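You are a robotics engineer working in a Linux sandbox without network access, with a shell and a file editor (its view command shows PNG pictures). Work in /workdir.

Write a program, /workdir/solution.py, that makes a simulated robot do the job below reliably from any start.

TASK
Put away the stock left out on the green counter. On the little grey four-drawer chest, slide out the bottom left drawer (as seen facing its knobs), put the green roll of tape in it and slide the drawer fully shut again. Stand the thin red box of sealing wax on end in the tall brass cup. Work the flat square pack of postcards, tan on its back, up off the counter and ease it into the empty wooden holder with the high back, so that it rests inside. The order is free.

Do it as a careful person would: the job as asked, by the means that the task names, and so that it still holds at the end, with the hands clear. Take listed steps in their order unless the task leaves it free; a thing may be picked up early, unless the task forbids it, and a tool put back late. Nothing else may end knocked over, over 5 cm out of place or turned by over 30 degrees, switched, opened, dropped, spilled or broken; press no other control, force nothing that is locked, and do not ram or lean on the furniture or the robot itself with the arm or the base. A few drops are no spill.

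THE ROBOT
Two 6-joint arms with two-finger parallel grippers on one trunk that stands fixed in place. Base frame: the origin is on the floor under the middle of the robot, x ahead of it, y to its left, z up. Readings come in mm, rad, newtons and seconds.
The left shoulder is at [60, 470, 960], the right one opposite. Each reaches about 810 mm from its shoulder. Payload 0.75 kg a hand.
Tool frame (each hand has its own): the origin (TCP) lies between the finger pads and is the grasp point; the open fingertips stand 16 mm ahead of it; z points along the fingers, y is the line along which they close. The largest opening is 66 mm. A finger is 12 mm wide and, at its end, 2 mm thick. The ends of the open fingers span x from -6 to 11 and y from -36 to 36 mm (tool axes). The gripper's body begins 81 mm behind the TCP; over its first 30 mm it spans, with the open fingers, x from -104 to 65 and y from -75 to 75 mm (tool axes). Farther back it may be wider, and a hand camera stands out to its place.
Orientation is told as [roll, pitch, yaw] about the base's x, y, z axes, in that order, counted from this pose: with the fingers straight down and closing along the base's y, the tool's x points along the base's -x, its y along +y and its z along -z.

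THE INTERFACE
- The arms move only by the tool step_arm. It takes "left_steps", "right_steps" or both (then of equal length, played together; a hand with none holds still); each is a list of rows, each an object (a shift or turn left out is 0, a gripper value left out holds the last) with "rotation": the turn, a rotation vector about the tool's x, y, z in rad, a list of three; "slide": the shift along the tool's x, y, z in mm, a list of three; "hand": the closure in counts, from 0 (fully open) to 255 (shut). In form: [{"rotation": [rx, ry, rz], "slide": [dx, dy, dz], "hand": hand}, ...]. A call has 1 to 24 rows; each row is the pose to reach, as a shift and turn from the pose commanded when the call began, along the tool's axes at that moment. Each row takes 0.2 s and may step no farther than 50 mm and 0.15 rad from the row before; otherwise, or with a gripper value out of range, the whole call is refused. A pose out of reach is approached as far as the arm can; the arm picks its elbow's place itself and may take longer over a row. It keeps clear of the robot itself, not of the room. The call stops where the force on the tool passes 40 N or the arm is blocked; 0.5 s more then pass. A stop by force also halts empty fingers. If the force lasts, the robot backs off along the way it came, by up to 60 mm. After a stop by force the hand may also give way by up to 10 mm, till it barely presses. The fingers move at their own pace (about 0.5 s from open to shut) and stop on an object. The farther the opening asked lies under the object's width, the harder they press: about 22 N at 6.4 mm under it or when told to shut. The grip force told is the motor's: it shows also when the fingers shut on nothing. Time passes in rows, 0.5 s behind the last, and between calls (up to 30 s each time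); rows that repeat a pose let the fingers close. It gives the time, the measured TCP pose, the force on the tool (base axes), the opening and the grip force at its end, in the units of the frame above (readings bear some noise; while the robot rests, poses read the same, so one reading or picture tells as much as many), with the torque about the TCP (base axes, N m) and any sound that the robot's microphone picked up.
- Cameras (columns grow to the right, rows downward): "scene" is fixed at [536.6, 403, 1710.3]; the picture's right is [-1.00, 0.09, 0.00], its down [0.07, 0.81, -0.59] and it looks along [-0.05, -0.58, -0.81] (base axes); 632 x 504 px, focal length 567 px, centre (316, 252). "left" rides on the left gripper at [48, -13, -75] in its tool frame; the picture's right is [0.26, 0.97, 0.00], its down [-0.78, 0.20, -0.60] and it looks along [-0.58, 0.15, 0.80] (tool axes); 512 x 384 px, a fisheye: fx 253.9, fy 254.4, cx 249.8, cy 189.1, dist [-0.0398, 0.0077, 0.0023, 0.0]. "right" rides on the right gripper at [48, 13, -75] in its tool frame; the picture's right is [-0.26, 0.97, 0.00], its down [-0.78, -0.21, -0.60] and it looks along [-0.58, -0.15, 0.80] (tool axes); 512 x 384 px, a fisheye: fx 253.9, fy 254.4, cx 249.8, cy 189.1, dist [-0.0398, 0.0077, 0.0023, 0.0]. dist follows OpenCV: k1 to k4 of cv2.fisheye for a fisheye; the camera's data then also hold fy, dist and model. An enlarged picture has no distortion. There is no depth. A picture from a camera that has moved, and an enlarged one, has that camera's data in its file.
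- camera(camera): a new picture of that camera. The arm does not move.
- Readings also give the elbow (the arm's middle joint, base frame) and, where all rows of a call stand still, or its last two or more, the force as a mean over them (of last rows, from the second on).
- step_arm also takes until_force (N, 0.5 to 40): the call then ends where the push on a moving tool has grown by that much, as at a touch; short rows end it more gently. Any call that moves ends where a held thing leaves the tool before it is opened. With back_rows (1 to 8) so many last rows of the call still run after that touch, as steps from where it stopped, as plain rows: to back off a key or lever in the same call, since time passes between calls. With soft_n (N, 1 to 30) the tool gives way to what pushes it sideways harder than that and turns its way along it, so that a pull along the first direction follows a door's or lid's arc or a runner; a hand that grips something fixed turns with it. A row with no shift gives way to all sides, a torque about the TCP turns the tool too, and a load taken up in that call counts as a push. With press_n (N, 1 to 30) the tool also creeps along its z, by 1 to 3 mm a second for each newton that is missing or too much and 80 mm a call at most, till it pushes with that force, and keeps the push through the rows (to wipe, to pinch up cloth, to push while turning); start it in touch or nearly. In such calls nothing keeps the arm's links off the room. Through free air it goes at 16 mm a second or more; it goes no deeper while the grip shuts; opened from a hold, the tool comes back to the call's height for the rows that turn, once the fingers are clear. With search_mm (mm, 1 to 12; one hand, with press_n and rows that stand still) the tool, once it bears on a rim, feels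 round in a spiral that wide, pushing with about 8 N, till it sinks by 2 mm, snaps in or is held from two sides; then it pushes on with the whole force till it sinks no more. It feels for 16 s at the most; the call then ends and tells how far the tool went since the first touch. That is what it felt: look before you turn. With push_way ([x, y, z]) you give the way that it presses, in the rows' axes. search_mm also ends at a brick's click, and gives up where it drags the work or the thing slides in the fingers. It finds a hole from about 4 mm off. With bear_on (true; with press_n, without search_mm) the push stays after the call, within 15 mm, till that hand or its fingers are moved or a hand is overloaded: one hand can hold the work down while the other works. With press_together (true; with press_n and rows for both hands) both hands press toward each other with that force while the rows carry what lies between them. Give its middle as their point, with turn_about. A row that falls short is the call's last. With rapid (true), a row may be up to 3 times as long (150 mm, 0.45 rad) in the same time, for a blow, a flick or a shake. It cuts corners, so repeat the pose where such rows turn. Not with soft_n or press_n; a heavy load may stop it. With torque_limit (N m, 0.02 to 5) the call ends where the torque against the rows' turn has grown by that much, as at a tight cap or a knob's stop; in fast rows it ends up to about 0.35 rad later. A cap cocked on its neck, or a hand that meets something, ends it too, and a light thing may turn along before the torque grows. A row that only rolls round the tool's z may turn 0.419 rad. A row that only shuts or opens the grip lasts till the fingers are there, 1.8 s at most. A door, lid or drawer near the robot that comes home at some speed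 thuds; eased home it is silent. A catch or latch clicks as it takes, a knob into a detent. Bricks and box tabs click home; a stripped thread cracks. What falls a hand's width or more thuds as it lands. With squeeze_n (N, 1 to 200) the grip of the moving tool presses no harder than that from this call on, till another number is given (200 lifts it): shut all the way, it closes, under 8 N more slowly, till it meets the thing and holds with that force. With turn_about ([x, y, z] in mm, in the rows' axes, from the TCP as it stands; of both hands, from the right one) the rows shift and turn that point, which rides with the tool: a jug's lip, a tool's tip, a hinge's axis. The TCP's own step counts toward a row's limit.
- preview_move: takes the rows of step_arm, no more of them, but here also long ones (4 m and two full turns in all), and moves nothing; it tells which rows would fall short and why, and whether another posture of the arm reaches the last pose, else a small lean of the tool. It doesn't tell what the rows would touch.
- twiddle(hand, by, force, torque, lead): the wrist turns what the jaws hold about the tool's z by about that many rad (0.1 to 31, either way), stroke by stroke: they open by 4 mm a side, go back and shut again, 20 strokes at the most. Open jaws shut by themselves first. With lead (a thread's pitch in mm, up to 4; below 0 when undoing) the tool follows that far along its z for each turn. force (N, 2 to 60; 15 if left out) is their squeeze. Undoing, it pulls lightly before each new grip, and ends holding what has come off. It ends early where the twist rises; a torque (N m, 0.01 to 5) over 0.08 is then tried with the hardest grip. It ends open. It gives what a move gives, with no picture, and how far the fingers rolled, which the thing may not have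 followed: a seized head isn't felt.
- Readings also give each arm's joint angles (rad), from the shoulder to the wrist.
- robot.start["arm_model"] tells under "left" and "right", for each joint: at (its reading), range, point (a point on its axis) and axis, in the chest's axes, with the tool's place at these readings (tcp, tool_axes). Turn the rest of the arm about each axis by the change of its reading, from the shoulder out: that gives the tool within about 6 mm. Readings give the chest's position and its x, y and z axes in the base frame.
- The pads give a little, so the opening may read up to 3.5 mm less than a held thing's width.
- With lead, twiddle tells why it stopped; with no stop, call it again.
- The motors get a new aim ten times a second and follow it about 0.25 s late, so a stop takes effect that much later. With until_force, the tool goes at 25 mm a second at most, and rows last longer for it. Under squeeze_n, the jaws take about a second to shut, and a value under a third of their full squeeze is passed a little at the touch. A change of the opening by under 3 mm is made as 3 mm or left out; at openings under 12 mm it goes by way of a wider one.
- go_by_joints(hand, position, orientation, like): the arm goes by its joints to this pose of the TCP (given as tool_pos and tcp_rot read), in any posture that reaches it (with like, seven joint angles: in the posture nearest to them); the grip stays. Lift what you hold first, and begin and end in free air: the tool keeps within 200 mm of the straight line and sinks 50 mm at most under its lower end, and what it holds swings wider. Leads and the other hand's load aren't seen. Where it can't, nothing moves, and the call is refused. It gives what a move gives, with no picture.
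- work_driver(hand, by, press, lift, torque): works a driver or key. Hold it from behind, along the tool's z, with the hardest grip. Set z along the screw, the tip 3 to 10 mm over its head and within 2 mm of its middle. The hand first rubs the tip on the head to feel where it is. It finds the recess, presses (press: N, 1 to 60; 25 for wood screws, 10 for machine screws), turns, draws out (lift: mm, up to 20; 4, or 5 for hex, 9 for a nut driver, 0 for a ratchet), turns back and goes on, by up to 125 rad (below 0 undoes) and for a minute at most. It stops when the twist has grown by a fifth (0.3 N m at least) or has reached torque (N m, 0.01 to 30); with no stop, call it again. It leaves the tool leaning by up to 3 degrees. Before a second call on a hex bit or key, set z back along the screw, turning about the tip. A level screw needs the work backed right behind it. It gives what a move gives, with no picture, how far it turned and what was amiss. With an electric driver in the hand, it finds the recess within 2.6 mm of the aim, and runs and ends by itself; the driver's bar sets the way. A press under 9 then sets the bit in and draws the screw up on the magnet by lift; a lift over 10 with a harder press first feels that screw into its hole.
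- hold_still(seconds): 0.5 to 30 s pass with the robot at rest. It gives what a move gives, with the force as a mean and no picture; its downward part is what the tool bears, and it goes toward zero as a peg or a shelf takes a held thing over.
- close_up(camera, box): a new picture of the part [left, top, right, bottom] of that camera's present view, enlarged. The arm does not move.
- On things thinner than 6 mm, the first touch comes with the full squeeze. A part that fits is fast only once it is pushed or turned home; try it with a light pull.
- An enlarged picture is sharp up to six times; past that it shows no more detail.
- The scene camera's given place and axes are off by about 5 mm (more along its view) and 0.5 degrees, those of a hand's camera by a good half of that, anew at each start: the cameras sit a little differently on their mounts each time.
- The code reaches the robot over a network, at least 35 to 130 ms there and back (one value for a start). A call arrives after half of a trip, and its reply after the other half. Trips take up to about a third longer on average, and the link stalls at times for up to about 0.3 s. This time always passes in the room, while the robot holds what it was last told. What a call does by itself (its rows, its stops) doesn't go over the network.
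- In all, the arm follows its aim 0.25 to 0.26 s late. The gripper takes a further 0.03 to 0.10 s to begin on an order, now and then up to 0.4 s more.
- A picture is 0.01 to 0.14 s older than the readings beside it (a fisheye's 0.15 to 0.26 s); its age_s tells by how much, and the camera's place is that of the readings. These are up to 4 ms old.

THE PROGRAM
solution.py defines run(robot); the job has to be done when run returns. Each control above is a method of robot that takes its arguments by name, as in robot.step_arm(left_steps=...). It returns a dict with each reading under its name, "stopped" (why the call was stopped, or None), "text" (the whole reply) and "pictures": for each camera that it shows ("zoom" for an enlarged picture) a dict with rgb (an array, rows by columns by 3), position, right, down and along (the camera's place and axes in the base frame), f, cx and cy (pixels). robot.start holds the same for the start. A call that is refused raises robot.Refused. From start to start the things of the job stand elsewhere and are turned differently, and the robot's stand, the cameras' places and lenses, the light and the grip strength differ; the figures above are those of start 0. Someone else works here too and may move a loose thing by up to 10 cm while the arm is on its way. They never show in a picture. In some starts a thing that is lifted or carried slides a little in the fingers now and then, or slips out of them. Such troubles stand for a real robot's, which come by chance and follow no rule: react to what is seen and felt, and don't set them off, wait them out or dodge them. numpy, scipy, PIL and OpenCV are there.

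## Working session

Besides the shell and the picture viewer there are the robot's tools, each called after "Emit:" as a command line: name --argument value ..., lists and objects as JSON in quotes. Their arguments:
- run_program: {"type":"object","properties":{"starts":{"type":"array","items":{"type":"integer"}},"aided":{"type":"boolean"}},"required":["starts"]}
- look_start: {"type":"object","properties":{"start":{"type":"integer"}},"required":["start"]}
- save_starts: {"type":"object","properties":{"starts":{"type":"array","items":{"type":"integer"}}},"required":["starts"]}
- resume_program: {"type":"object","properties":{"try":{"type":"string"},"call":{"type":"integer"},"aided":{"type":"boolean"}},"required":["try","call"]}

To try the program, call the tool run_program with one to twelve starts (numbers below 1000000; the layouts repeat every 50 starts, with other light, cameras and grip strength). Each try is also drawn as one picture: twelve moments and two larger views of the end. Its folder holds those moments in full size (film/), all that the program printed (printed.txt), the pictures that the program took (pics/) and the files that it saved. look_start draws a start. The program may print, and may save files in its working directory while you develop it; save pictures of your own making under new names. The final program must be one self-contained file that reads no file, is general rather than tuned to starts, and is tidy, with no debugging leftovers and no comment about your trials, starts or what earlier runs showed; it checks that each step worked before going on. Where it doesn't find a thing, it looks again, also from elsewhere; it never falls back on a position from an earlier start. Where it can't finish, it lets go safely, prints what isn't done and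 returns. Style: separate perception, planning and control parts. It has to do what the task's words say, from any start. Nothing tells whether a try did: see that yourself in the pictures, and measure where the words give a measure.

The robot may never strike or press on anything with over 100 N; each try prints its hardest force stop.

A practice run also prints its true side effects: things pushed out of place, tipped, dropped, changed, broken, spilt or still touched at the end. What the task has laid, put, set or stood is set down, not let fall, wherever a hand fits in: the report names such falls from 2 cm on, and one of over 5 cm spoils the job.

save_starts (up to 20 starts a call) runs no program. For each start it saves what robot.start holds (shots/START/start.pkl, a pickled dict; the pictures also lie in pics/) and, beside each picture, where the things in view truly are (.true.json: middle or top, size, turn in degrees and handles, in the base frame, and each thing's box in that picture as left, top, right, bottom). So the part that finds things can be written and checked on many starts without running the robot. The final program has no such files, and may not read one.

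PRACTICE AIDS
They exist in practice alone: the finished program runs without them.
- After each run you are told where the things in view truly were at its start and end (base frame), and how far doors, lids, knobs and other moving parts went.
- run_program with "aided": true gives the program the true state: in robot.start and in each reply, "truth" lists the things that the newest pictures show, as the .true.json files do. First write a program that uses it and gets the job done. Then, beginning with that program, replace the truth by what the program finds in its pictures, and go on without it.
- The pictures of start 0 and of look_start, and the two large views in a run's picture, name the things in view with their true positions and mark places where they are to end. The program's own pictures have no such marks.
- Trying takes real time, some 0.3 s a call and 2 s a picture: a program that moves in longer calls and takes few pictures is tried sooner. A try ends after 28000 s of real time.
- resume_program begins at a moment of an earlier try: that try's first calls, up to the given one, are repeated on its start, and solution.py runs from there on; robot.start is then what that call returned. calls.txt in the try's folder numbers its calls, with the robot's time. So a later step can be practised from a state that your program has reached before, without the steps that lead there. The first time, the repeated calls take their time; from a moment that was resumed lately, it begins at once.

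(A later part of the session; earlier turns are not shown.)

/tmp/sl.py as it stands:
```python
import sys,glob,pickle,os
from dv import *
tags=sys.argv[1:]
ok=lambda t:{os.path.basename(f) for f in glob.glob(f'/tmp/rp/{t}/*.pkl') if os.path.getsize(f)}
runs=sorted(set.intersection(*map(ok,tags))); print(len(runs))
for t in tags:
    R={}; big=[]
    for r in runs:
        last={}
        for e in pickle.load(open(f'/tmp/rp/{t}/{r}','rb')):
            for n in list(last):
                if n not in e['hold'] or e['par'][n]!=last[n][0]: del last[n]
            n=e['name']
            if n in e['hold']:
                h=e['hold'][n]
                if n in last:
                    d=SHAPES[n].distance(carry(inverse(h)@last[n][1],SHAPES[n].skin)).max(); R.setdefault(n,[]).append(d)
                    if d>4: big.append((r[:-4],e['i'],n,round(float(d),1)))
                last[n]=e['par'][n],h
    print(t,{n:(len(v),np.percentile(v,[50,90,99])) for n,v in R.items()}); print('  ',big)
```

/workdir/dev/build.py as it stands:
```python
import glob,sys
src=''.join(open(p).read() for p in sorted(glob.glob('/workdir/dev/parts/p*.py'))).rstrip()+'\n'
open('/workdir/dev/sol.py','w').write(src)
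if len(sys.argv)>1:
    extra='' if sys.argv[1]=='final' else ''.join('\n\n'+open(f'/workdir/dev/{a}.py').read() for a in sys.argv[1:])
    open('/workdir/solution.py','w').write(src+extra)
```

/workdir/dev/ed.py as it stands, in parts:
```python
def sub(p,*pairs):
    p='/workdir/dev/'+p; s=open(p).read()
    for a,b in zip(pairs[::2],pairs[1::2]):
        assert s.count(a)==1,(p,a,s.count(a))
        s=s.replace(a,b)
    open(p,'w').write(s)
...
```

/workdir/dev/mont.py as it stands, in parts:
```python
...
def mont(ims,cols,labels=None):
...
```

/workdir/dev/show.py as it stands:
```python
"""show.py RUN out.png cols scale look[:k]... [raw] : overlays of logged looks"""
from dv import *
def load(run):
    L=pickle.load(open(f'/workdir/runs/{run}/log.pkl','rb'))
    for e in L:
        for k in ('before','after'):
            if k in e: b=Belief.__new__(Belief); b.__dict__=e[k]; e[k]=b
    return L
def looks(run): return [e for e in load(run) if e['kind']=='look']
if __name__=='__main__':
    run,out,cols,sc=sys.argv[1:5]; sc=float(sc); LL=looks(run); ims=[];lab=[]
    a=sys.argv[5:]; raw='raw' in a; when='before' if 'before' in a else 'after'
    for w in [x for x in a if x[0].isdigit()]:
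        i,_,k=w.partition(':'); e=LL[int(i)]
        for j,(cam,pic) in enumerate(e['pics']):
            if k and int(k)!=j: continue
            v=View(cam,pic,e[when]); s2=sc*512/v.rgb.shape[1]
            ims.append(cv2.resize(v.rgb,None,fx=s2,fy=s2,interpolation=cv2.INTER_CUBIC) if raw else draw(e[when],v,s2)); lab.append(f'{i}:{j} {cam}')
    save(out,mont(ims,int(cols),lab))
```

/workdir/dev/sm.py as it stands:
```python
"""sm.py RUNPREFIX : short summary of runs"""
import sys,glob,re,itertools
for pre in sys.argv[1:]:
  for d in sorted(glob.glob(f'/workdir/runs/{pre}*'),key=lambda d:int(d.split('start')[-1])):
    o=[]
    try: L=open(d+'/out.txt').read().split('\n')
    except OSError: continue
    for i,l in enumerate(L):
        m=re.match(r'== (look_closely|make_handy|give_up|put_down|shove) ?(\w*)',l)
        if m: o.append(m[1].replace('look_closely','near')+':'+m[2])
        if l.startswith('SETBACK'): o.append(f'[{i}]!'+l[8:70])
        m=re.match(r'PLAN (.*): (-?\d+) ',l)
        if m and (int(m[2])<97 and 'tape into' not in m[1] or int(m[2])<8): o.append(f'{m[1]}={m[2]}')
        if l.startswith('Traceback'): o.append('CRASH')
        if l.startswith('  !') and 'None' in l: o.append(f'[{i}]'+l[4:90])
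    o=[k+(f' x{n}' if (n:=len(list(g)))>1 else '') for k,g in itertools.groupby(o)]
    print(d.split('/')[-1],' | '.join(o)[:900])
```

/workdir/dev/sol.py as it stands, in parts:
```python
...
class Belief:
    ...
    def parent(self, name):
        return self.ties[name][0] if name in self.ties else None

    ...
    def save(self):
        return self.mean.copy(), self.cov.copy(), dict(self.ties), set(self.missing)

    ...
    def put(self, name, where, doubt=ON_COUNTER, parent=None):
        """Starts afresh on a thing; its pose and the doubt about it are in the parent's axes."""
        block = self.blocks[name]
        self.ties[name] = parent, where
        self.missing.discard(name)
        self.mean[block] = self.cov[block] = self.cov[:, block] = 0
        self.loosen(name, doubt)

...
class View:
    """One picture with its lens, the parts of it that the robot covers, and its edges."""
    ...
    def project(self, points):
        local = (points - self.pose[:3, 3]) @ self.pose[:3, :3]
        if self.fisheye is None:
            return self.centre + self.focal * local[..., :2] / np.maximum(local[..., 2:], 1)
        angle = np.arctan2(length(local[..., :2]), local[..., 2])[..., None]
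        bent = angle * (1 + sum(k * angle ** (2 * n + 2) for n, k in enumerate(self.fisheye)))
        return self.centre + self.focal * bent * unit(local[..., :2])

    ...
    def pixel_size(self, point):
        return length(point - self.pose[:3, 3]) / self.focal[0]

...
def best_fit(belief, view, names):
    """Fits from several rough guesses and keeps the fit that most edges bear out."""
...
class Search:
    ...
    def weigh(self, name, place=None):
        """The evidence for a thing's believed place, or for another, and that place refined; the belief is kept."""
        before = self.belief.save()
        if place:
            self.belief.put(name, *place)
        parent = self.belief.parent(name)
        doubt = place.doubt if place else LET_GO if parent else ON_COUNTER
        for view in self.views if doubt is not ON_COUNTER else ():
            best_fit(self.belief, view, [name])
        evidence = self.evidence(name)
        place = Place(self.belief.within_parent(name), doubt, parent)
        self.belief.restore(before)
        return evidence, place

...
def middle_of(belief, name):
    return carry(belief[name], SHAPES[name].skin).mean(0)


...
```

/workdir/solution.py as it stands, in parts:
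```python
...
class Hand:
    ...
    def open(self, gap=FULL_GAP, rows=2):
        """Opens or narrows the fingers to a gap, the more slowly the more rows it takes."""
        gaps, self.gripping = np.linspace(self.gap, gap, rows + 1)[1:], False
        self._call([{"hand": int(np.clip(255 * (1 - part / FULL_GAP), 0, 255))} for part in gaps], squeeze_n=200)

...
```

```bash
cd /workdir/dev; cat > /tmp/e.py <<'E'
from ed import *
sub('parts/p4_search.py','''                self.belief.put(name, *place)
                for view in self.views:
                    best_fit(self.belief, view, [name])
            outcomes''','''                self.belief.put(name, *place)
            for view in self.views:
                best_fit(self.belief, view, [name])
            outcomes''')
E
./py /tmp/e.py; python3 build.py; cp sol.py /tmp/mods/vc.py; echo "KEEP=True" >> /tmp/mods/vc.py; rm -rf /tmp/rp/vc; R="026_start323 032_start401 026_start314 033_start1146 033_start1104 028_start304 025 026 028 029 033 032"; nohup ./py rp.py vc vc $R >/tmp/vc1.log 2>&1 &
cd /workdir/dev; sleep 3; R="026_start323 032_start401 026_start314 033_start1146 033_start1104 028_start304 025 026 028 029 033 032"; nohup ./py rp.py vc vc $R >/tmp/vc2.log 2>&1 &
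sleep 560; cd /workdir/dev; ./py /tmp/sl.py va vb vc; ./py rq.py va vb vc -v
```

```text
27
va {'tape': (114, array([0.5 , 1.56, 3.79])), 'pack': (106, array([1.18, 7.31, 9.66])), 'wax': (131, array([0.58, 2.27, 7.16]))}
   [('025_start320', 87, 'pack', 8.1), ('025_start329', 122, 'pack', 6.1), ('025_start341', 21, 'wax', 5.4), ('025_start341', 82, 'pack', 4.7), ('026_start309', 27, 'wax', 4.3), ('026_start309', 97, 'pack', 4.1), ('026_start314', 21, 'wax', 7.4), ('026_start318', 88, 'pack', 33.0), ('028_start304', 67, 'pack', 8.5), ('028_start317', 62, 'pack', 4.9), ('028_start317', 64, 'pack', 4.3), ('028_start318', 20, 'wax', 80.2), ('028_start318', 22, 'wax', 6.6), ('028_start326', 61, 'pack', 6.3), ('033_start1146', 72, 'pack', 7.5), ('033_start1146', 76, 'pack', 7.2), ('033_start1146', 80, 'pack', 9.3), ('033_start1146', 82, 'pack', 9.7), ('033_start1146', 99, 'pack', 7.7), ('033_start1146', 103, 'pack', 7.5), ('033_start1146', 107, 'pack', 9.5), ('033_start1146', 109, 'pack', 9.4), ('033_start1146', 133, 'pack', 5.8), ('033_start1146', 137, 'pack', 7.7)]
vb {'tape': (114, array([0.45, 1.52, 3.41])), 'pack': (106, array([0.82, 3.52, 9.44])), 'wax': (131, array([0.5 , 1.51, 7.91]))}
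   [('025_start320', 16, 'wax', 6.3), ('025_start320', 87, 'pack', 9.5), ('025_start329', 122, 'pack', 5.7), ('025_start341', 21, 'wax', 5.4), ('025_start341', 82, 'pack', 4.6), ('026_start309', 27, 'wax', 4.3), ('026_start314', 21, 'wax', 7.6), ('026_start318', 88, 'pack', 33.3), ('026_start338', 81, 'pack', 5.0), ('026_start338', 83, 'pack', 4.6), ('028_start304', 61, 'pack', 8.4), ('028_start318', 20, 'wax', 80.7), ('028_start318', 22, 'wax', 8.0), ('028_start326', 61, 'pack', 4.9), ('028_start329', 62, 'pack', 4.9)]
vc {'tape': (114, array([0.48, 1.59, 3.4 ])), 'pack': (106, array([0.82, 3.32, 9.44])), 'wax': (131, array([0.54, 1.54, 7.68]))}
   [('025_start320', 16, 'wax', 6.2), ('025_start320', 87, 'pack', 9.5), ('025_start329', 122, 'pack', 5.8), ('025_start341', 21, 'wax', 5.3), ('025_start341', 82, 'pack', 4.6), ('026_start302', 65, 'tape', 4.1), ('026_start309', 27, 'wax', 4.3), ('026_start314', 21, 'wax', 7.6), ('026_start318', 88, 'pack', 32.8), ('026_start338', 81, 'pack', 5.1), ('026_start338', 83, 'pack', 4.9), ('028_start304', 61, 'pack', 8.5), ('028_start318', 20, 'wax', 80.1), ('028_start318', 22, 'wax', 7.7), ('028_start326', 61, 'pack', 5.2)]
27 runs
va       pack n105 [1.8 3.6 6.9] m[-0.   0.1 -0.4] ev0.49 | tape n62 [2.2 3.2 3.8] m[-1.   0.6 -0.8] ev0.48 | tape2 n96 [1.7 3.8 8.5] m[-0.8  0.1  0.1] ev0.34 | wax n150 [ 1.3  3.  12.9] m[-0.3 -0.1 -0.3] ev0.48
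    [(15.1, '026_start344', 30, 'wax'), (13.2, '026_start344', 28, 'wax'), (12.7, '026_start344', 26, 'wax'), (11.9, '026_start344', 24, 'wax'), (10.4, '026_start344', 20, 'wax'), (10.3, '026_start344', 22, 'wax'), (8.6, '026_start323', 56, 'tape2'), (8.4, '026_start318', 57, 'tape2'), (8.2, '025_start329', 63, 'tape2'), (7.7, '026_start318', 59, 'tape2'), (7.2, '028_start304', 61, 'pack'), (7.0, '026_start318', 55, 'tape2'), (6.9, '028_start304', 63, 'pack'), (6.3, '025_start317', 55, 'tape2')]
vb       pack n105 [1.9 3.5 6.7] m[-0.1  0.1 -0.6] ev0.48 | tape n62 [2.2 3.2 3.9] m[-1.   0.5 -0.9] ev0.47 | tape2 n96 [1.7 3.7 9.1] m[-0.8 -0.   0.1] ev0.33 | wax n150 [1.3 3.  6.1] m[-0.3 -0.  -0.3] ev0.47
    [(14.7, '026_start323', 89, 'pack'), (9.4, '026_start318', 57, 'tape2'), (9.0, '026_start318', 59, 'tape2'), (8.9, '032_start401', 10, 'wax'), (8.7, '026_start323', 56, 'tape2'), (8.2, '025_start329', 63, 'tape2'), (7.6, '026_start314', 11, 'wax'), (6.9, '026_start318', 55, 'tape2'), (6.9, '026_start323', 58, 'tape2'), (6.7, '026_start323', 95, 'pack'), (6.6, '026_start323', 60, 'tape2'), (6.3, '025_start317', 55, 'tape2'), (6.2, '026_start323', 91, 'pack'), (5.6, '025_start317', 89, 'pack')]
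vc       pack n105 [1.7 3.4 4.2] m[-0.1  0.1 -0.4] ev0.49 | tape n62 [2.2 3.2 3.9] m[-1.   0.6 -0.8] ev0.48 | tape2 n96 [1.7 3.4 8.5] m[-0.8  0.1  0.2] ev0.34 | wax n150 [1.2 3.  6.4] m[-0.3 -0.  -0.3] ev0.47
    [(8.9, '026_start318', 57, 'tape2'), (8.9, '032_start401', 10, 'wax'), (8.4, '026_start318', 59, 'tape2'), (8.0, '026_start323', 56, 'tape2'), (7.8, '026_start314', 11, 'wax'), (7.6, '025_start329', 63, 'tape2'), (7.0, '025_start317', 89, 'pack'), (6.8, '026_start318', 55, 'tape2'), (6.4, '025_start317', 55, 'tape2'), (6.3, '026_start323', 58, 'tape2'), (5.9, '026_start323', 60, 'tape2'), (4.9, '025_start305', 10, 'wax'), (4.5, '026_start344', 30, 'wax'), (4.5, '025_start317', 10, 'wax')]
```

```bash
pkill -f rp.py; cd /workdir/dev; cp -r parts parts_034; python3 build.py harness main; python3 /tmp/unused.py | grep -v comment
```

```text
print 1961 print(f"Setback: {setback}.")
print 2287 print(f"Not done: {name}.")
```

Emit:
run_program --starts '[1196,1119,1122,1123,1124,1126,1128,1129]'

```text
start 1196: the program ran to its end; ended at 490 s after 240 calls; force stops 0; side effects: none; picture: runs/034_start1196/film.png
truly, at the start (base frame, mm): third small drawer middle [597.0, 18.0, 888.0], slid to 0.0 (shut 0.0, open 50.0); washi tape roll middle [358.0, 139.0, 867.0], turned -133.0 degrees; sealing wax box middle [326.0, 301.0, 883.0], turned 15.0 degrees; brass cup top [489.0, 285.0, 864.0], turned 54.0 degrees; postcard pack middle [312.0, -159.0, 863.0], turned -90.0 degrees; postcard box top [557.0, -216.0, 865.0], turned 103.0 degrees; brass cup middle [489.0, 285.0, 910.0], turned 54.0 degrees; cash key middle [501.0, 397.0, 965.0], slid to -0.0 (shut 0.0, open 3.0); add key middle [543.0, 397.0, 965.0], slid to -0.0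 (shut 0.0, open 3.0); three key middle [501.0, 442.0, 965.0], slid to -0.0 (shut 0.0, open 3.0); second small drawer middle [597.0, -58.0, 953.0], slid to 0.0 (shut 0.0, open 50.0); six key middle [543.0, 442.0, 965.0], slid to -0.0 (shut 0.0, open 3.0); postcard box middle [557.0, -216.0, 901.0], turned 103.0 degrees; first small drawer middle [597.0, 18.0, 953.0], slid to 0.0 (shut 0.0, open 50.0); two key middle [501.0, 481.0, 965.0], slid to -0.0 (shut 0.0, open 3.0); clear key middle [585.0, 397.0, 965.0], slid to -0.0 (shut 0.0, open 3.0)
truly, at the end (base frame, mm): third small drawer middle [598.0, 18.0, 888.0], slid to -0.0 (shut 0.0, open 50.0); third small drawer tray top [599.0, 18.0, 868.0], turned -91.0 degrees; sealing wax box middle [487.0, 286.0, 918.0], turned 95.0 degrees; postcard pack middle [523.0, -223.0, 916.0], turned 103.0 degrees; postcard box top [557.0, -216.0, 865.0], turned 103.0 degrees; cash key middle [501.0, 397.0, 965.0], slid to -0.0 (shut 0.0, open 3.0); brass cup middle [489.0, 285.0, 910.0], turned 54.0 degrees; three key middle [501.0, 442.0, 965.0], slid to -0.0 (shut 0.0, open 3.0); add key middle [543.0, 397.0, 965.0], slid to -0.0 (shut 0.0, open 3.0); zero key middle [459.0, 520.0, 965.0], slid to -0.0 (shut 0.0, open 3.0); two key middle [501.0, 481.0, 965.0], slid to -0.0 (shut 0.0, open 3.0); six key middle [543.0, 442.0, 965.0], slid to -0.0 (shut 0.0, open 3.0); one key middle [501.0, 520.0, 965.0], slid to -0.0 (shut 0.0, open 3.0); five key middle [543.0, 481.0, 965.0], slid to -0.0 (shut 0.0, open 3.0); clear key middle [585.0, 397.0, 965.0], slid to -0.0 (shut 0.0, open 3.0); postcard box middle [557.0, -216.0, 901.0], turned 103.0 degrees
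truly, parts that move: third small drawer slides from 0 (shut) to 50 (open) mm: 0 at the start, 0 to 50 on the way, -0 at the end; cash key slides from 0 (shut) to 3 (open) mm: -0 at the start, -0 to -0 on the way, -0 at the end; add key slides from 0 (shut) to 3 (open) mm: -0 at the start, -0 to -0 on the way, -0 at the end; three key slides from 0 (shut) to 3 (open) mm: -0 at the start, -0 to -0 on the way, -0 at the end; second small drawer slides from 0 (shut) to 50 (open) mm: 0 at the start, 0 to 0 on the way, 0 at the end; six key slides from 0 (shut) to 3 (open) mm: -0 at the start, -0 to -0 on the way, -0 at the end; first small drawer slides from 0 (shut) to 50 (open) mm: 0 at the start, 0 to 0 on the way, 0 at the end; two key slides from 0 (shut) to 3 (open) mm: -0 at the start, -0 to -0 on the way, -0 at the end
Setback: the pack has moved.

start 1119: the program ran to its end; ended at 399 s after 204 calls; force stops 0; side effects: none; picture: runs/034_start1119/film.png
truly, at the start (base frame, mm): third small drawer middle [597.0, 18.0, 888.0], slid to 0.0 (shut 0.0, open 50.0); washi tape roll middle [296.0, 104.0, 867.0], turned -89.0 degrees; third small drawer tray top [597.0, 18.0, 868.0], turned -90.0 degrees; sealing wax box middle [493.0, 124.0, 883.0], turned 170.0 degrees; brass cup top [688.0, 167.0, 864.0], turned 85.0 degrees; postcard pack middle [312.0, -159.0, 863.0], turned -90.0 degrees; add key middle [543.0, 397.0, 965.0], slid to -0.0 (shut 0.0, open 3.0); second small drawer middle [597.0, -58.0, 953.0], slid to 0.0 (shut 0.0, open 50.0); three key middle [501.0, 442.0, 965.0], slid to -0.0 (shut 0.0, open 3.0); first small drawer middle [597.0, 18.0, 953.0], slid to 0.0 (shut 0.0, open 50.0); clear key middle [585.0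, 397.0, 965.0], slid to -0.0 (shut 0.0, open 3.0); small drawer chest middle [600.0, -20.0, 927.0], turned -90.0 degrees; postcard box middle [597.0, -185.0, 901.0], turned 86.0 degrees; two key middle [501.0, 481.0, 965.0], slid to -0.0 (shut 0.0, open 3.0); fourth small drawer middle [597.0, -58.0, 888.0], slid to 0.0 (shut 0.0, open 50.0); five key middle [543.0, 481.0, 965.0], slid to -0.0 (shut 0.0, open 3.0)
truly, at the end (base frame, mm): third small drawer middle [598.0, 19.0, 888.0], slid to -0.0 (shut 0.0, open 50.0); third small drawer tray top [598.0, 19.0, 868.0], turned -91.0 degrees; sealing wax box middle [687.0, 167.0, 918.0], turned 74.0 degrees; brass cup top [688.0, 167.0, 864.0], turned 85.0 degrees; postcard pack middle [563.0, -184.0, 915.0], turned -94.0 degrees; zero key middle [459.0, 520.0, 965.0], slid to -0.0 (shut 0.0, open 3.0); add key middle [543.0, 397.0, 965.0], slid to -0.0 (shut 0.0, open 3.0); one key middle [501.0, 520.0, 965.0], slid to -0.0 (shut 0.0, open 3.0); clear key middle [585.0, 397.0, 965.0], slid to -0.0 (shut 0.0, open 3.0); cash drawer middle [483.0, 519.0, 889.0], slid to 0.0 (shut 0.0, open 170.0); desk lamp middle [551.0, -460.0, 1088.0], turned -90.0 degrees; eight key middle [585.0, 481.0, 965.0], slid to -0.0 (shut 0.0, open 3.0); postcard box middle [597.0, -185.0, 901.0], turned 86.0 degrees; cash register middle [550.0, 520.0, 960.0], turned -90.0 degrees; second small drawer middle [596.0, -57.0, 953.0], slid to 0.1 (shut 0.0, open 50.0); spray bottle trigger middle [693.0, -200.0, 1085.0], turned to -0.0 degrees (shut 0.0, open 20.0)
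truly, parts that move: third small drawer slides from 0 (shut) to 50 (open) mm: 0 at the start, 0 to 50 on the way, -0 at the end; add key slides from 0 (shut) to 3 (open) mm: -0 at the start, -0 to -0 on the way, -0 at the end; second small drawer slides from 0 (shut) to 50 (open) mm: 0 at the start, 0 to 0.1 on the way, 0.1 at the end; three key slides from 0 (shut) to 3 (open) mm: -0 at the start, -0 to -0 on the way, -0 at the end; first small drawer slides from 0 (shut) to 50 (open) mm: 0 at the start, 0 to 0 on the way, 0 at the end; clear key slides from 0 (shut) to 3 (open) mm: -0 at the start, -0 to -0 on the way, -0 at the end; two key slides from 0 (shut) to 3 (open) mm: -0 at the start, -0 to -0 on the way, -0 at the end; fourth small drawer slides from 0 (shut) to 50 (open) mm: 0 at the start, 0 to 0 on the way, 0 at the end

start 1122: the program ran to its end; ended at 428 s after 210 calls; force stops 0; side effects: none; picture: runs/034_start1122/film.png
truly, at the start (base frame, mm): third small drawer middle [597.0, -32.0, 888.0], slid to 0.0 (shut 0.0, open 50.0); washi tape roll middle [338.0, 70.0, 867.0], turned 65.0 degrees; third small drawer tray top [597.0, -32.0, 868.0], turned -90.0 degrees; sealing wax box middle [326.0, 158.0, 883.0], turned 37.0 degrees; postcard pack middle [312.0, -209.0, 863.0], turned -90.0 degrees; postcard box top [520.0, -269.0, 865.0], turned -176.0 degrees; second small drawer middle [597.0, -108.0, 953.0], slid to 0.0 (shut 0.0, open 50.0); cash key middle [501.0, 347.0, 965.0], slid to -0.0 (shut 0.0, open 3.0); first small drawer middle [597.0, -32.0, 953.0], slid to 0.0 (shut 0.0, open 50.0); postcard box middle [520.0, -269.0, 901.0], turned -176.0 degrees; small drawer chest middle [600.0, -70.0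, 927.0], turned -90.0 degrees; add key middle [543.0, 347.0, 965.0], slid to -0.0 (shut 0.0, open 3.0); brass cup middle [615.0, 136.0, 910.0], turned 59.0 degrees; three key middle [501.0, 392.0, 965.0], slid to -0.0 (shut 0.0, open 3.0); fourth small drawer middle [597.0, -108.0, 888.0], slid to 0.0 (shut 0.0, open 50.0); clear key middle [585.0, 347.0, 965.0], slid to -0.0 (shut 0.0, open 3.0)
truly, at the end (base frame, mm): third small drawer middle [600.0, -33.0, 888.0], slid to -0.0 (shut 0.0, open 50.0); third small drawer tray top [600.0, -33.0, 868.0], turned -91.0 degrees; sealing wax box middle [614.0, 138.0, 918.0], turned -114.0 degrees; postcard pack middle [522.0, -303.0, 916.0], turned -176.0 degrees; postcard box top [520.0, -269.0, 865.0], turned -176.0 degrees; cash key middle [501.0, 347.0, 965.0], slid to -0.0 (shut 0.0, open 3.0); three key middle [501.0, 392.0, 965.0], slid to -0.0 (shut 0.0, open 3.0); zero key middle [459.0, 470.0, 965.0], slid to -0.0 (shut 0.0, open 3.0); two key middle [501.0, 431.0, 965.0], slid to -0.0 (shut 0.0, open 3.0); add key middle [543.0, 347.0, 965.0], slid to -0.0 (shut 0.0, open 3.0); one key middle [501.0, 470.0, 965.0], slid to -0.0 (shut 0.0, open 3.0); six key middle [543.0, 392.0, 965.0], slid to -0.0 (shut 0.0, open 3.0); postcard box middle [520.0, -269.0, 901.0], turned -176.0 degrees; five key middle [543.0, 431.0, 965.0], slid to -0.0 (shut 0.0, open 3.0); cash drawer middle [483.0, 469.0, 889.0], slid to 0.0 (shut 0.0, open 170.0); clear key middle [585.0, 347.0, 965.0], slid to -0.0 (shut 0.0, open 3.0)
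truly, parts that move: third small drawer slides from 0 (shut) to 50 (open) mm: 0 at the start, 0 to 50 on the way, -0 at the end; second small drawer slides from 0 (shut) to 50 (open) mm: 0 at the start, 0 to 0.1 on the way, 0.1 at the end; cash key slides from 0 (shut) to 3 (open) mm: -0 at the start, -0 to -0 on the way, -0 at the end; first small drawer slides from 0 (shut) to 50 (open) mm: 0 at the start, 0 to 0 on the way, 0 at the end; add key slides from 0 (shut) to 3 (open) mm: -0 at the start, -0 to -0 on the way, -0 at the end; three key slides from 0 (shut) to 3 (open) mm: -0 at the start, -0 to -0 on the way, -0 at the end; fourth small drawer slides from 0 (shut) to 50 (open) mm: 0 at the start, 0 to 0 on the way, 0 at the end; clear key slides from 0 (shut) to 3 (open) mm: -0 at the start, -0 to -0 on the way, -0 at the end

start 1123: the program ran to its end; ended at 403 s after 198 calls; force stops 0; side effects: none; picture: runs/034_start1123/film.png
truly, at the start (base frame, mm): third small drawer middle [597.0, -82.0, 888.0], slid to 0.0 (shut 0.0, open 50.0); washi tape roll middle [461.0, -32.0, 867.0], turned 58.0 degrees; third small drawer tray top [597.0, -82.0, 868.0], turned -90.0 degrees; sealing wax box middle [368.0, 184.0, 883.0], turned -101.0 degrees; brass cup top [529.0, 121.0, 864.0], turned 37.0 degrees; postcard pack middle [312.0, -259.0, 863.0], turned -90.0 degrees; postcard box top [471.0, -309.0, 865.0], turned -7.0 degrees; postcard box middle [471.0, -309.0, 901.0], turned -7.0 degrees; second small drawer middle [597.0, -158.0, 953.0], slid to 0.0 (shut 0.0, open 50.0); brass cup middle [529.0, 121.0, 910.0], turned 37.0 degrees; first small drawer middle [597.0, -82.0, 953.0], slid to 0.0 (shut 0.0, open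 50.0); small drawer chest middle [600.0, -120.0, 927.0], turned -90.0 degrees; fourth small drawer middle [597.0, -158.0, 888.0], slid to 0.0 (shut 0.0, open 50.0); add key middle [543.0, 297.0, 965.0], slid to -0.0 (shut 0.0, open 3.0); three key middle [501.0, 342.0, 965.0], slid to -0.0 (shut 0.0, open 3.0); spray bottle trigger middle [693.0, -300.0, 1085.0], turned to -0.0 degrees (shut 0.0, open 20.0)
truly, at the end (base frame, mm): third small drawer middle [598.0, -81.0, 888.0], slid to -0.0 (shut 0.0, open 50.0); third small drawer tray top [599.0, -81.0, 868.0], turned -91.0 degrees; sealing wax box middle [527.0, 119.0, 918.0], turned 32.0 degrees; postcard pack middle [476.0, -275.0, 916.0], turned -7.0 degrees; postcard box top [471.0, -309.0, 865.0], turned -7.0 degrees; cash key middle [501.0, 297.0, 965.0], slid to -0.0 (shut 0.0, open 3.0); three key middle [501.0, 342.0, 965.0], slid to -0.0 (shut 0.0, open 3.0); two key middle [501.0, 381.0, 965.0], slid to -0.0 (shut 0.0, open 3.0); postcard box middle [471.0, -309.0, 901.0], turned -7.0 degrees; add key middle [543.0, 297.0, 965.0], slid to -0.0 (shut 0.0, open 3.0); six key middle [543.0, 342.0, 965.0], slid to -0.0 (shut 0.0, open 3.0); five key middle [543.0, 381.0, 965.0], slid to -0.0 (shut 0.0, open 3.0); cash drawer middle [483.0, 419.0, 889.0], slid to 0.0 (shut 0.0, open 170.0); clear key middle [585.0, 297.0, 965.0], slid to -0.0 (shut 0.0, open 3.0); nine key middle [585.0, 342.0, 965.0], slid to -0.0 (shut 0.0, open 3.0); eight key middle [585.0, 381.0, 965.0], slid to -0.0 (shut 0.0, open 3.0)
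truly, parts that move: third small drawer slides from 0 (shut) to 50 (open) mm: 0 at the start, 0 to 50 on the way, -0 at the end; second small drawer slides from 0 (shut) to 50 (open) mm: 0 at the start, 0 to 0 on the way, 0 at the end; first small drawer slides from 0 (shut) to 50 (open) mm: 0 at the start, 0 to 0 on the way, 0 at the end; fourth small drawer slides from 0 (shut) to 50 (open) mm: 0 at the start, 0 to 0 on the way, 0 at the end; add key slides from 0 (shut) to 3 (open) mm: -0 at the start, -0 to -0 on the way, -0 at the end; three key slides from 0 (shut) to 3 (open) mm: -0 at the start, -0 to -0 on the way, -0 at the end; spray bottle trigger turns from 0 (shut) to 20 (open) degrees: -0 at the start, -0 to -0 on the way, -0 at the end; two key slides from 0 (shut) to 3 (open) mm: -0 at the start, -0 to -0 on the way, -0 at the end

start 1124: the program ran to its end; ended at 433 s after 225 calls; force stops 0; side effects: none; picture: runs/034_start1124/film.png
truly, at the start (base frame, mm): third small drawer middle [547.0, 18.0, 888.0], slid to 0.0 (shut 0.0, open 50.0); washi tape roll middle [311.0, 44.0, 867.0], turned 72.0 degrees; third small drawer tray top [547.0, 18.0, 868.0], turned -90.0 degrees; sealing wax box middle [351.0, 154.0, 883.0], turned 12.0 degrees; brass cup top [517.0, 229.0, 864.0], turned 162.0 degrees; postcard pack middle [262.0, -159.0, 863.0], turned -90.0 degrees; postcard box top [421.0, -238.0, 865.0], turned 73.0 degrees; postcard box middle [421.0, -238.0, 901.0], turned 73.0 degrees; second small drawer middle [547.0, -58.0, 953.0], slid to 0.0 (shut 0.0, open 50.0); first small drawer middle [547.0, 18.0, 953.0], slid to 0.0 (shut 0.0, open 50.0); small drawer chest middle [550.0, -20.0, 927.0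], turned -90.0 degrees; fourth small drawer middle [547.0, -58.0, 888.0], slid to 0.0 (shut 0.0, open 50.0); brass cup middle [517.0, 229.0, 910.0], turned 162.0 degrees; cash key middle [451.0, 397.0, 965.0], slid to -0.0 (shut 0.0, open 3.0); spray bottle trigger middle [643.0, -200.0, 1085.0], turned to -0.0 degrees (shut 0.0, open 20.0); three key middle [451.0, 442.0, 965.0], slid to -0.0 (shut 0.0, open 3.0)
truly, at the end (base frame, mm): third small drawer middle [548.0, 17.0, 888.0], slid to -0.0 (shut 0.0, open 50.0); sealing wax box middle [522.0, 228.0, 918.0], turned -107.0 degrees; brass cup top [517.0, 229.0, 864.0], turned 162.0 degrees; postcard pack middle [388.0, -228.0, 916.0], turned 73.0 degrees; postcard box top [421.0, -238.0, 865.0], turned 73.0 degrees; cash key middle [451.0, 397.0, 965.0], slid to -0.0 (shut 0.0, open 3.0); postcard box middle [421.0, -238.0, 901.0], turned 73.0 degrees; three key middle [451.0, 442.0, 965.0], slid to -0.0 (shut 0.0, open 3.0); two dollar coin middle [372.0, 422.0, 876.0], turned -90.0 degrees; two key middle [451.0, 481.0, 965.0], slid to -0.0 (shut 0.0, open 3.0); zero key middle [409.0, 520.0, 965.0], slid to -0.0 (shut 0.0, open 3.0); one key middle [451.0, 520.0, 965.0], slid to -0.0 (shut 0.0, open 3.0); five key middle [493.0, 481.0, 965.0], slid to -0.0 (shut 0.0, open 3.0); brass cup middle [517.0, 229.0, 910.0], turned 162.0 degrees; four key middle [493.0, 520.0, 965.0], slid to -0.0 (shut 0.0, open 3.0); cash drawer middle [433.0, 519.0, 889.0], slid to 0.0 (shut 0.0, open 170.0)
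truly, parts that move: third small drawer slides from 0 (shut) to 50 (open) mm: 0 at the start, 0 to 50 on the way, -0 at the end; second small drawer slides from 0 (shut) to 50 (open) mm: 0 at the start, 0 to 0.1 on the way, 0.1 at the end; first small drawer slides from 0 (shut) to 50 (open) mm: 0 at the start, 0 to 0 on the way, 0 at the end; fourth small drawer slides from 0 (shut) to 50 (open) mm: 0 at the start, 0 to 0 on the way, 0 at the end; cash key slides from 0 (shut) to 3 (open) mm: -0 at the start, -0 to -0 on the way, -0 at the end; spray bottle trigger turns from 0 (shut) to 20 (open) degrees: -0 at the start, -0 to -0 on the way, -0 at the end; three key slides from 0 (shut) to 3 (open) mm: -0 at the start, -0 to -0 on the way, -0 at the end; six key slides from 0 (shut) to 3 (open) mm: -0 at the start, -0 to -0 on the way, -0 at the end
Setback: the drawer has not slid all the way.

start 1126: the program ran to its end; ended at 523 s after 248 calls; force stops 0; side effects: none; picture: runs/034_start1126/film.png
truly, at the start (base frame, mm): third small drawer middle [597.0, -32.0, 888.0], slid to 0.0 (shut 0.0, open 50.0); washi tape roll middle [322.0, 68.0, 867.0], turned -56.0 degrees; third small drawer tray top [597.0, -32.0, 868.0], turned -90.0 degrees; sealing wax box middle [374.0, 120.0, 883.0], turned 90.0 degrees; postcard pack middle [312.0, -209.0, 863.0], turned -90.0 degrees; postcard box top [579.0, -247.0, 865.0], turned -109.0 degrees; brass cup middle [534.0, 148.0, 910.0], turned -113.0 degrees; cash key middle [501.0, 347.0, 965.0], slid to -0.0 (shut 0.0, open 3.0); second small drawer middle [597.0, -108.0, 953.0], slid to 0.0 (shut 0.0, open 50.0); first small drawer middle [597.0, -32.0, 953.0], slid to 0.0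 (shut 0.0, open 50.0); add key middle [543.0, 347.0, 965.0], slid to -0.0 (shut 0.0, open 3.0); three key middle [501.0, 392.0, 965.0], slid to -0.0 (shut 0.0, open 3.0); small drawer chest middle [600.0, -70.0, 927.0], turned -90.0 degrees; fourth small drawer middle [597.0, -108.0, 888.0], slid to 0.0 (shut 0.0, open 50.0); six key middle [543.0, 392.0, 965.0], slid to -0.0 (shut 0.0, open 3.0); two key middle [501.0, 431.0, 965.0], slid to -0.0 (shut 0.0, open 3.0)
truly, at the end (base frame, mm): third small drawer middle [599.0, -32.0, 888.0], slid to -0.0 (shut 0.0, open 50.0); third small drawer tray top [600.0, -32.0, 868.0], turned -91.0 degrees; sealing wax box middle [532.0, 148.0, 918.0], turned -137.0 degrees; postcard pack middle [610.0, -262.0, 915.0], turned -109.0 degrees; postcard box top [579.0, -247.0, 865.0], turned -109.0 degrees; cash key middle [501.0, 347.0, 965.0], slid to -0.0 (shut 0.0, open 3.0); three key middle [501.0, 392.0, 965.0], slid to -0.0 (shut 0.0, open 3.0); zero key middle [459.0, 470.0, 965.0], slid to -0.0 (shut 0.0, open 3.0); two key middle [501.0, 431.0, 965.0], slid to -0.0 (shut 0.0, open 3.0); add key middle [543.0, 347.0, 965.0], slid to -0.0 (shut 0.0, open 3.0); one key middle [501.0, 470.0, 965.0], slid to -0.0 (shut 0.0, open 3.0); six key middle [543.0, 392.0, 965.0], slid to -0.0 (shut 0.0, open 3.0); five key middle [543.0, 431.0, 965.0], slid to -0.0 (shut 0.0, open 3.0); cash drawer middle [483.0, 469.0, 889.0], slid to 0.0 (shut 0.0, open 170.0); clear key middle [585.0, 347.0, 965.0], slid to -0.0 (shut 0.0, open 3.0); four key middle [543.0, 470.0, 965.0], slid to -0.0 (shut 0.0, open 3.0)
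truly, parts that move: third small drawer slides from 0 (shut) to 50 (open) mm: 0 at the start, 0 to 50 on the way, -0 at the end; cash key slides from 0 (shut) to 3 (open) mm: -0 at the start, -0 to -0 on the way, -0 at the end; second small drawer slides from 0 (shut) to 50 (open) mm: 0 at the start, 0 to 0.1 on the way, 0.1 at the end; first small drawer slides from 0 (shut) to 50 (open) mm: 0 at the start, 0 to 0 on the way, 0 at the end; add key slides from 0 (shut) to 3 (open) mm: -0 at the start, -0 to -0 on the way, -0 at the end; three key slides from 0 (shut) to 3 (open) mm: -0 at the start, -0 to -0 on the way, -0 at the end; fourth small drawer slides from 0 (shut) to 50 (open) mm: 0 at the start, 0 to 0 on the way, 0 at the end; six key slides from 0 (shut) to 3 (open) mm: -0 at the start, -0 to -0 on the way, -0 at the end
Setback: the pack has moved.

start 1128: the program ran to its end; ended at 503 s after 239 calls; force stops 0; side effects: none; picture: runs/034_start1128/film.png
truly, at the start (base frame, mm): third small drawer middle [547.0, -32.0, 888.0], slid to 0.0 (shut 0.0, open 50.0); washi tape roll middle [281.0, 60.0, 867.0], turned 119.0 degrees; third small drawer tray top [547.0, -32.0, 868.0], turned -90.0 degrees; sealing wax box middle [475.0, 212.0, 883.0], turned 113.0 degrees; postcard pack middle [262.0, -209.0, 863.0], turned -90.0 degrees; postcard box top [521.0, -316.0, 865.0], turned -84.0 degrees; second small drawer middle [547.0, -108.0, 953.0], slid to 0.0 (shut 0.0, open 50.0); first small drawer middle [547.0, -32.0, 953.0], slid to 0.0 (shut 0.0, open 50.0); cash key middle [451.0, 347.0, 965.0], slid to -0.0 (shut 0.0, open 3.0); small drawer chest middle [550.0, -70.0, 927.0], turned -90.0 degrees; add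 key middle [493.0, 347.0, 965.0], slid to -0.0 (shut 0.0, open 3.0); fourth small drawer middle [547.0, -108.0, 888.0], slid to 0.0 (shut 0.0, open 50.0); three key middle [451.0, 392.0, 965.0], slid to -0.0 (shut 0.0, open 3.0); clear key middle [535.0, 347.0, 965.0], slid to -0.0 (shut 0.0, open 3.0); six key middle [493.0, 392.0, 965.0], slid to -0.0 (shut 0.0, open 3.0); brass cup middle [593.0, 77.0, 910.0], turned -93.0 degrees
truly, at the end (base frame, mm): third small drawer middle [552.0, -32.0, 888.0], slid to -0.0 (shut 0.0, open 50.0); sealing wax box middle [592.0, 77.0, 918.0], turned -138.0 degrees; brass cup top [593.0, 77.0, 864.0], turned -93.0 degrees; postcard pack middle [555.0, -313.0, 916.0], turned 96.0 degrees; postcard box top [521.0, -316.0, 865.0], turned -84.0 degrees; cash key middle [451.0, 347.0, 965.0], slid to -0.0 (shut 0.0, open 3.0); two dollar coin middle [372.0, 372.0, 876.0], turned -90.0 degrees; zero key middle [409.0, 470.0, 965.0], slid to -0.0 (shut 0.0, open 3.0); two key middle [451.0, 431.0, 965.0], slid to -0.0 (shut 0.0, open 3.0); add key middle [493.0, 347.0, 965.0], slid to -0.0 (shut 0.0, open 3.0); one key middle [451.0, 470.0, 965.0], slid to -0.0 (shut 0.0, open 3.0); clear key middle [535.0, 347.0, 965.0], slid to -0.0 (shut 0.0, open 3.0); four key middle [493.0, 470.0, 965.0], slid to -0.0 (shut 0.0, open 3.0); cash drawer middle [433.0, 469.0, 889.0], slid to 0.0 (shut 0.0, open 170.0); postcard box middle [521.0, -316.0, 901.0], turned -84.0 degrees; cash register middle [500.0, 470.0, 960.0], turned -90.0 degrees
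truly, parts that move: third small drawer slides from 0 (shut) to 50 (open) mm: 0 at the start, 0 to 50 on the way, -0 at the end; second small drawer slides from 0 (shut) to 50 (open) mm: 0 at the start, 0 to 0.1 on the way, 0.1 at the end; first small drawer slides from 0 (shut) to 50 (open) mm: 0 at the start, 0 to 0 on the way, 0 at the end; cash key slides from 0 (shut) to 3 (open) mm: -0 at the start, -0 to -0 on the way, -0 at the end; add key slides from 0 (shut) to 3 (open) mm: -0 at the start, -0 to -0 on the way, -0 at the end; fourth small drawer slides from 0 (shut) to 50 (open) mm: 0 at the start, 0 to 0 on the way, 0 at the end; three key slides from 0 (shut) to 3 (open) mm: -0 at the start, -0 to -0 on the way, -0 at the end; clear key slides from 0 (shut) to 3 (open) mm: -0 at the start, -0 to -0 on the way, -0 at the end
Setback: the pack has moved.

start 1129: the program ran to its end; ended at 394 s after 201 calls; force stops 0; side effects: none; picture: runs/034_start1129/film.png
truly, at the start (base frame, mm): third small drawer middle [547.0, -32.0, 888.0], slid to 0.0 (shut 0.0, open 50.0); washi tape roll middle [302.0, 4.0, 867.0], turned 156.0 degrees; third small drawer tray top [547.0, -32.0, 868.0], turned -90.0 degrees; sealing wax box middle [367.0, 114.0, 883.0], turned 78.0 degrees; postcard pack middle [262.0, -209.0, 863.0], turned -90.0 degrees; postcard box top [422.0, -258.0, 865.0], turned 55.0 degrees; postcard box middle [422.0, -258.0, 901.0], turned 55.0 degrees; second small drawer middle [547.0, -108.0, 953.0], slid to 0.0 (shut 0.0, open 50.0); cash key middle [451.0, 347.0, 965.0], slid to -0.0 (shut 0.0, open 3.0); first small drawer middle [547.0, -32.0, 953.0], slid to 0.0 (shut 0.0, open 50.0); small drawer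 chest middle [550.0, -70.0, 927.0], turned -90.0 degrees; add key middle [493.0, 347.0, 965.0], slid to -0.0 (shut 0.0, open 3.0); fourth small drawer middle [547.0, -108.0, 888.0], slid to 0.0 (shut 0.0, open 50.0); brass cup middle [547.0, 208.0, 910.0], turned -51.0 degrees; three key middle [451.0, 392.0, 965.0], slid to -0.0 (shut 0.0, open 3.0); clear key middle [535.0, 347.0, 965.0], slid to -0.0 (shut 0.0, open 3.0)
truly, at the end (base frame, mm): third small drawer middle [549.0, -32.0, 888.0], slid to -0.0 (shut 0.0, open 50.0); third small drawer tray top [549.0, -32.0, 868.0], turned -91.0 degrees; sealing wax box middle [547.0, 209.0, 918.0], turned -98.0 degrees; postcard pack middle [394.0, -239.0, 916.0], turned -125.0 degrees; cash key middle [451.0, 347.0, 965.0], slid to -0.0 (shut 0.0, open 3.0); three key middle [451.0, 392.0, 965.0], slid to -0.0 (shut 0.0, open 3.0); two dollar coin middle [372.0, 372.0, 876.0], turned -90.0 degrees; postcard box middle [422.0, -258.0, 901.0], turned 55.0 degrees; zero key middle [409.0, 470.0, 965.0], slid to -0.0 (shut 0.0, open 3.0); two key middle [451.0, 431.0, 965.0], slid to -0.0 (shut 0.0, open 3.0); add key middle [493.0, 347.0, 965.0], slid to -0.0 (shut 0.0, open 3.0); six key middle [493.0, 392.0, 965.0], slid to -0.0 (shut 0.0, open 3.0); one key middle [451.0, 470.0, 965.0], slid to -0.0 (shut 0.0, open 3.0); five key middle [493.0, 431.0, 965.0], slid to -0.0 (shut 0.0, open 3.0); clear key middle [535.0, 347.0, 965.0], slid to -0.0 (shut 0.0, open 3.0); four key middle [493.0, 470.0, 965.0], slid to -0.0 (shut 0.0, open 3.0)
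truly, parts that move: third small drawer slides from 0 (shut) to 50 (open) mm: 0 at the start, 0 to 50 on the way, -0 at the end; second small drawer slides from 0 (shut) to 50 (open) mm: 0 at the start, 0 to 0 on the way, 0 at the end; cash key slides from 0 (shut) to 3 (open) mm: -0 at the start, -0 to -0 on the way, -0 at the end; first small drawer slides from 0 (shut) to 50 (open) mm: 0 at the start, 0 to 0 on the way, 0 at the end; add key slides from 0 (shut) to 3 (open) mm: -0 at the start, -0 to -0 on the way, -0 at the end; fourth small drawer slides from 0 (shut) to 50 (open) mm: 0 at the start, 0 to 0 on the way, 0 at the end; three key slides from 0 (shut) to 3 (open) mm: -0 at the start, -0 to -0 on the way, -0 at the end; clear key slides from 0 (shut) to 3 (open) mm: -0 at the start, -0 to -0 on the way, -0 at the end
```

```bash
cd /workdir/dev; python3 sm.py 034; grep -B9 -A12 "SETBACK" ../runs/034_start1124/out.txt | cut -c1-140; cat > /tmp/tp.py <<'E'
from show import *
import glob
ims=[];lab=[]
for r in sorted(glob.glob(f'/workdir/runs/{sys.argv[1]}_*')):
    LL=looks(r.split('/')[-1])
    es=[e for e in LL if e['after'].parent('tape')=='drawer']
    e=es[0]; b=e['after']
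    for cam,pic in e['pics'][:2]:
        v=View(cam,pic,b); c=v.project(middle_of(b,'drawer')); h=int(60/v.pixel_size(middle_of(b,'drawer')))
        ims.append(cv2.resize(cv2.getRectSubPix(v.rgb,(2*h,2*h),tuple(map(float,c))),(170,170),interpolation=cv2.INTER_CUBIC)); lab.append(r[-4:]+cam[0])
save('/tmp/a.png',mont(ims,8,lab))
E
./py /tmp/tp.py 034
```

```text
034_start1119 
034_start1122 near:holder
034_start1123 
034_start1124 [177]!the drawer has not slid all the way
034_start1126 near:holder | [198]!the pack has moved | near:holder | [215]!there is no room to take the pack | make_handy:pack | shove:pack
034_start1128 [196]!the pack has moved | [207]!there is no room to take the pack | make_handy:pack | shove:pack
034_start1129 [201]!the right arm was stopped: stopped in row 5 (right hand): the 
034_start1196 near:holder | [192]!the pack has moved | near:holder | [209]!there is no room to take the pack | make_handy:pack | shove:pack
look 55 call 147 take_in ['right'] 0.1s {}  
  r 148 rows 6 to [442.8   8.3 904. ] err [-0.6  0.3 -0.4] F [ -8. -16.   3.] gap 36.0 
look 56 call 149 take_in ['right'] 0.1s {}  
  r 150 rows 1 to [442.5   8.5 904.2] err [-0.3  0.6 -0.3] F [ 8. 20. -7.] gap 36.0 
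  r 151 rows 20 to [499.3   8.9 903.8] err [-4.6  2.9 -3.3] F [-12. -14.   2.] gap 36.0 touch
== leave_knob right right (call 151)
  r 153 rows 5 to [457.2  11.2 925.4] err [-1.  -0.6 -1.7] F [10. 21. -5.] gap 36.0 touch
look 57 call 155 take_in ['right', 'scene'] 1.7s {}  
look 58 call 155 locate ['right', 'scene'] 1.0s ('drawer', 8, 0.31, '[-39.2  38.1   0.3   1. ]')  
SETBACK the drawer has not slid all the way
== recover (call 155)
  r 156 rows 9 to [433.9  10.5 968.1] err [-1.9 -0.6 -3.3] F [ 8. 14. -5.] gap 36.0 touch
== shut_drawer (call 156)
== slide_drawer 0 (call 156)
== with_room tape  (call 156)
PLAN rest the arm: 160 [260, 290, 1100] 0.2s
  r 157 rows 21 to [ 261.4 -288.7 1101.2] err [-1.5 -0.8  1. ] F [7. 8. 4.] gap 36.0 
PLAN take the knob: 116 ['right', 0, 33, 0] 2.1s
== reach drawer right (call 158)
  r 161 rows 22 to [441.2  10.3 936.7] err [-0.7  1.1 -1.2] F [ -7. -17.   1.] gap 36.0 
look 59 call 163 take_in ['right', 'scene'] 1.5s {}  
  r 164 rows 7 to [472.5   8.  914.8] err [ 0.1 -0.3 -0.7] F [-10. -16.   4.] gap 36.0 
```

View /tmp/a.png

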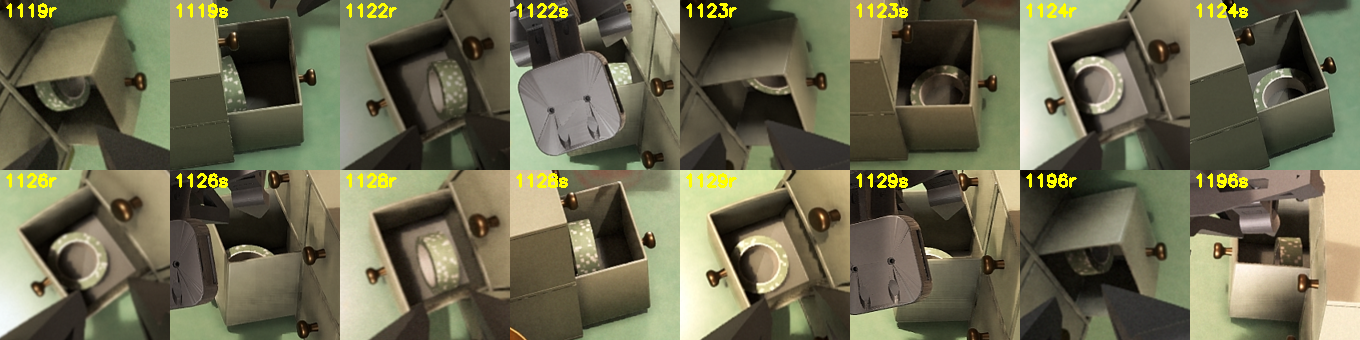

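```bash
cd /workdir/dev; python3 build.py final; cd ..; python3 -c "import ast;ast.parse(open('solution.py').read())"; grep -n "open(\|pickle\|truth\|^import\|^from" solution.py | grep -v "hand.open\|giver.open\|def open"; tail -9 solution.py; wc -l solution.py; md5sum solution.py
```

```text
6:import collections
7:import contextlib
8:import functools
9:import itertools
11:import cv2
12:import numpy as np
13:from scipy.spatial.transform import Rotation


def run(robot):
    job = Job(robot)
    chores = {"a look over the counter": job.survey, "the wax in the cup": job.stow_wax,
              "the tape in the drawer": job.stow_tape, "the drawer shut": job.shut_drawer,
              "the postcards in the holder": job.stow_pack, "the hands clear": job.clear_hands}
    for name in job.work(chores):
        print(f"Not done: {name}.")
2287 solution.py
8f4837630690cc3a2b9bec2b89e8c260  solution.py
```

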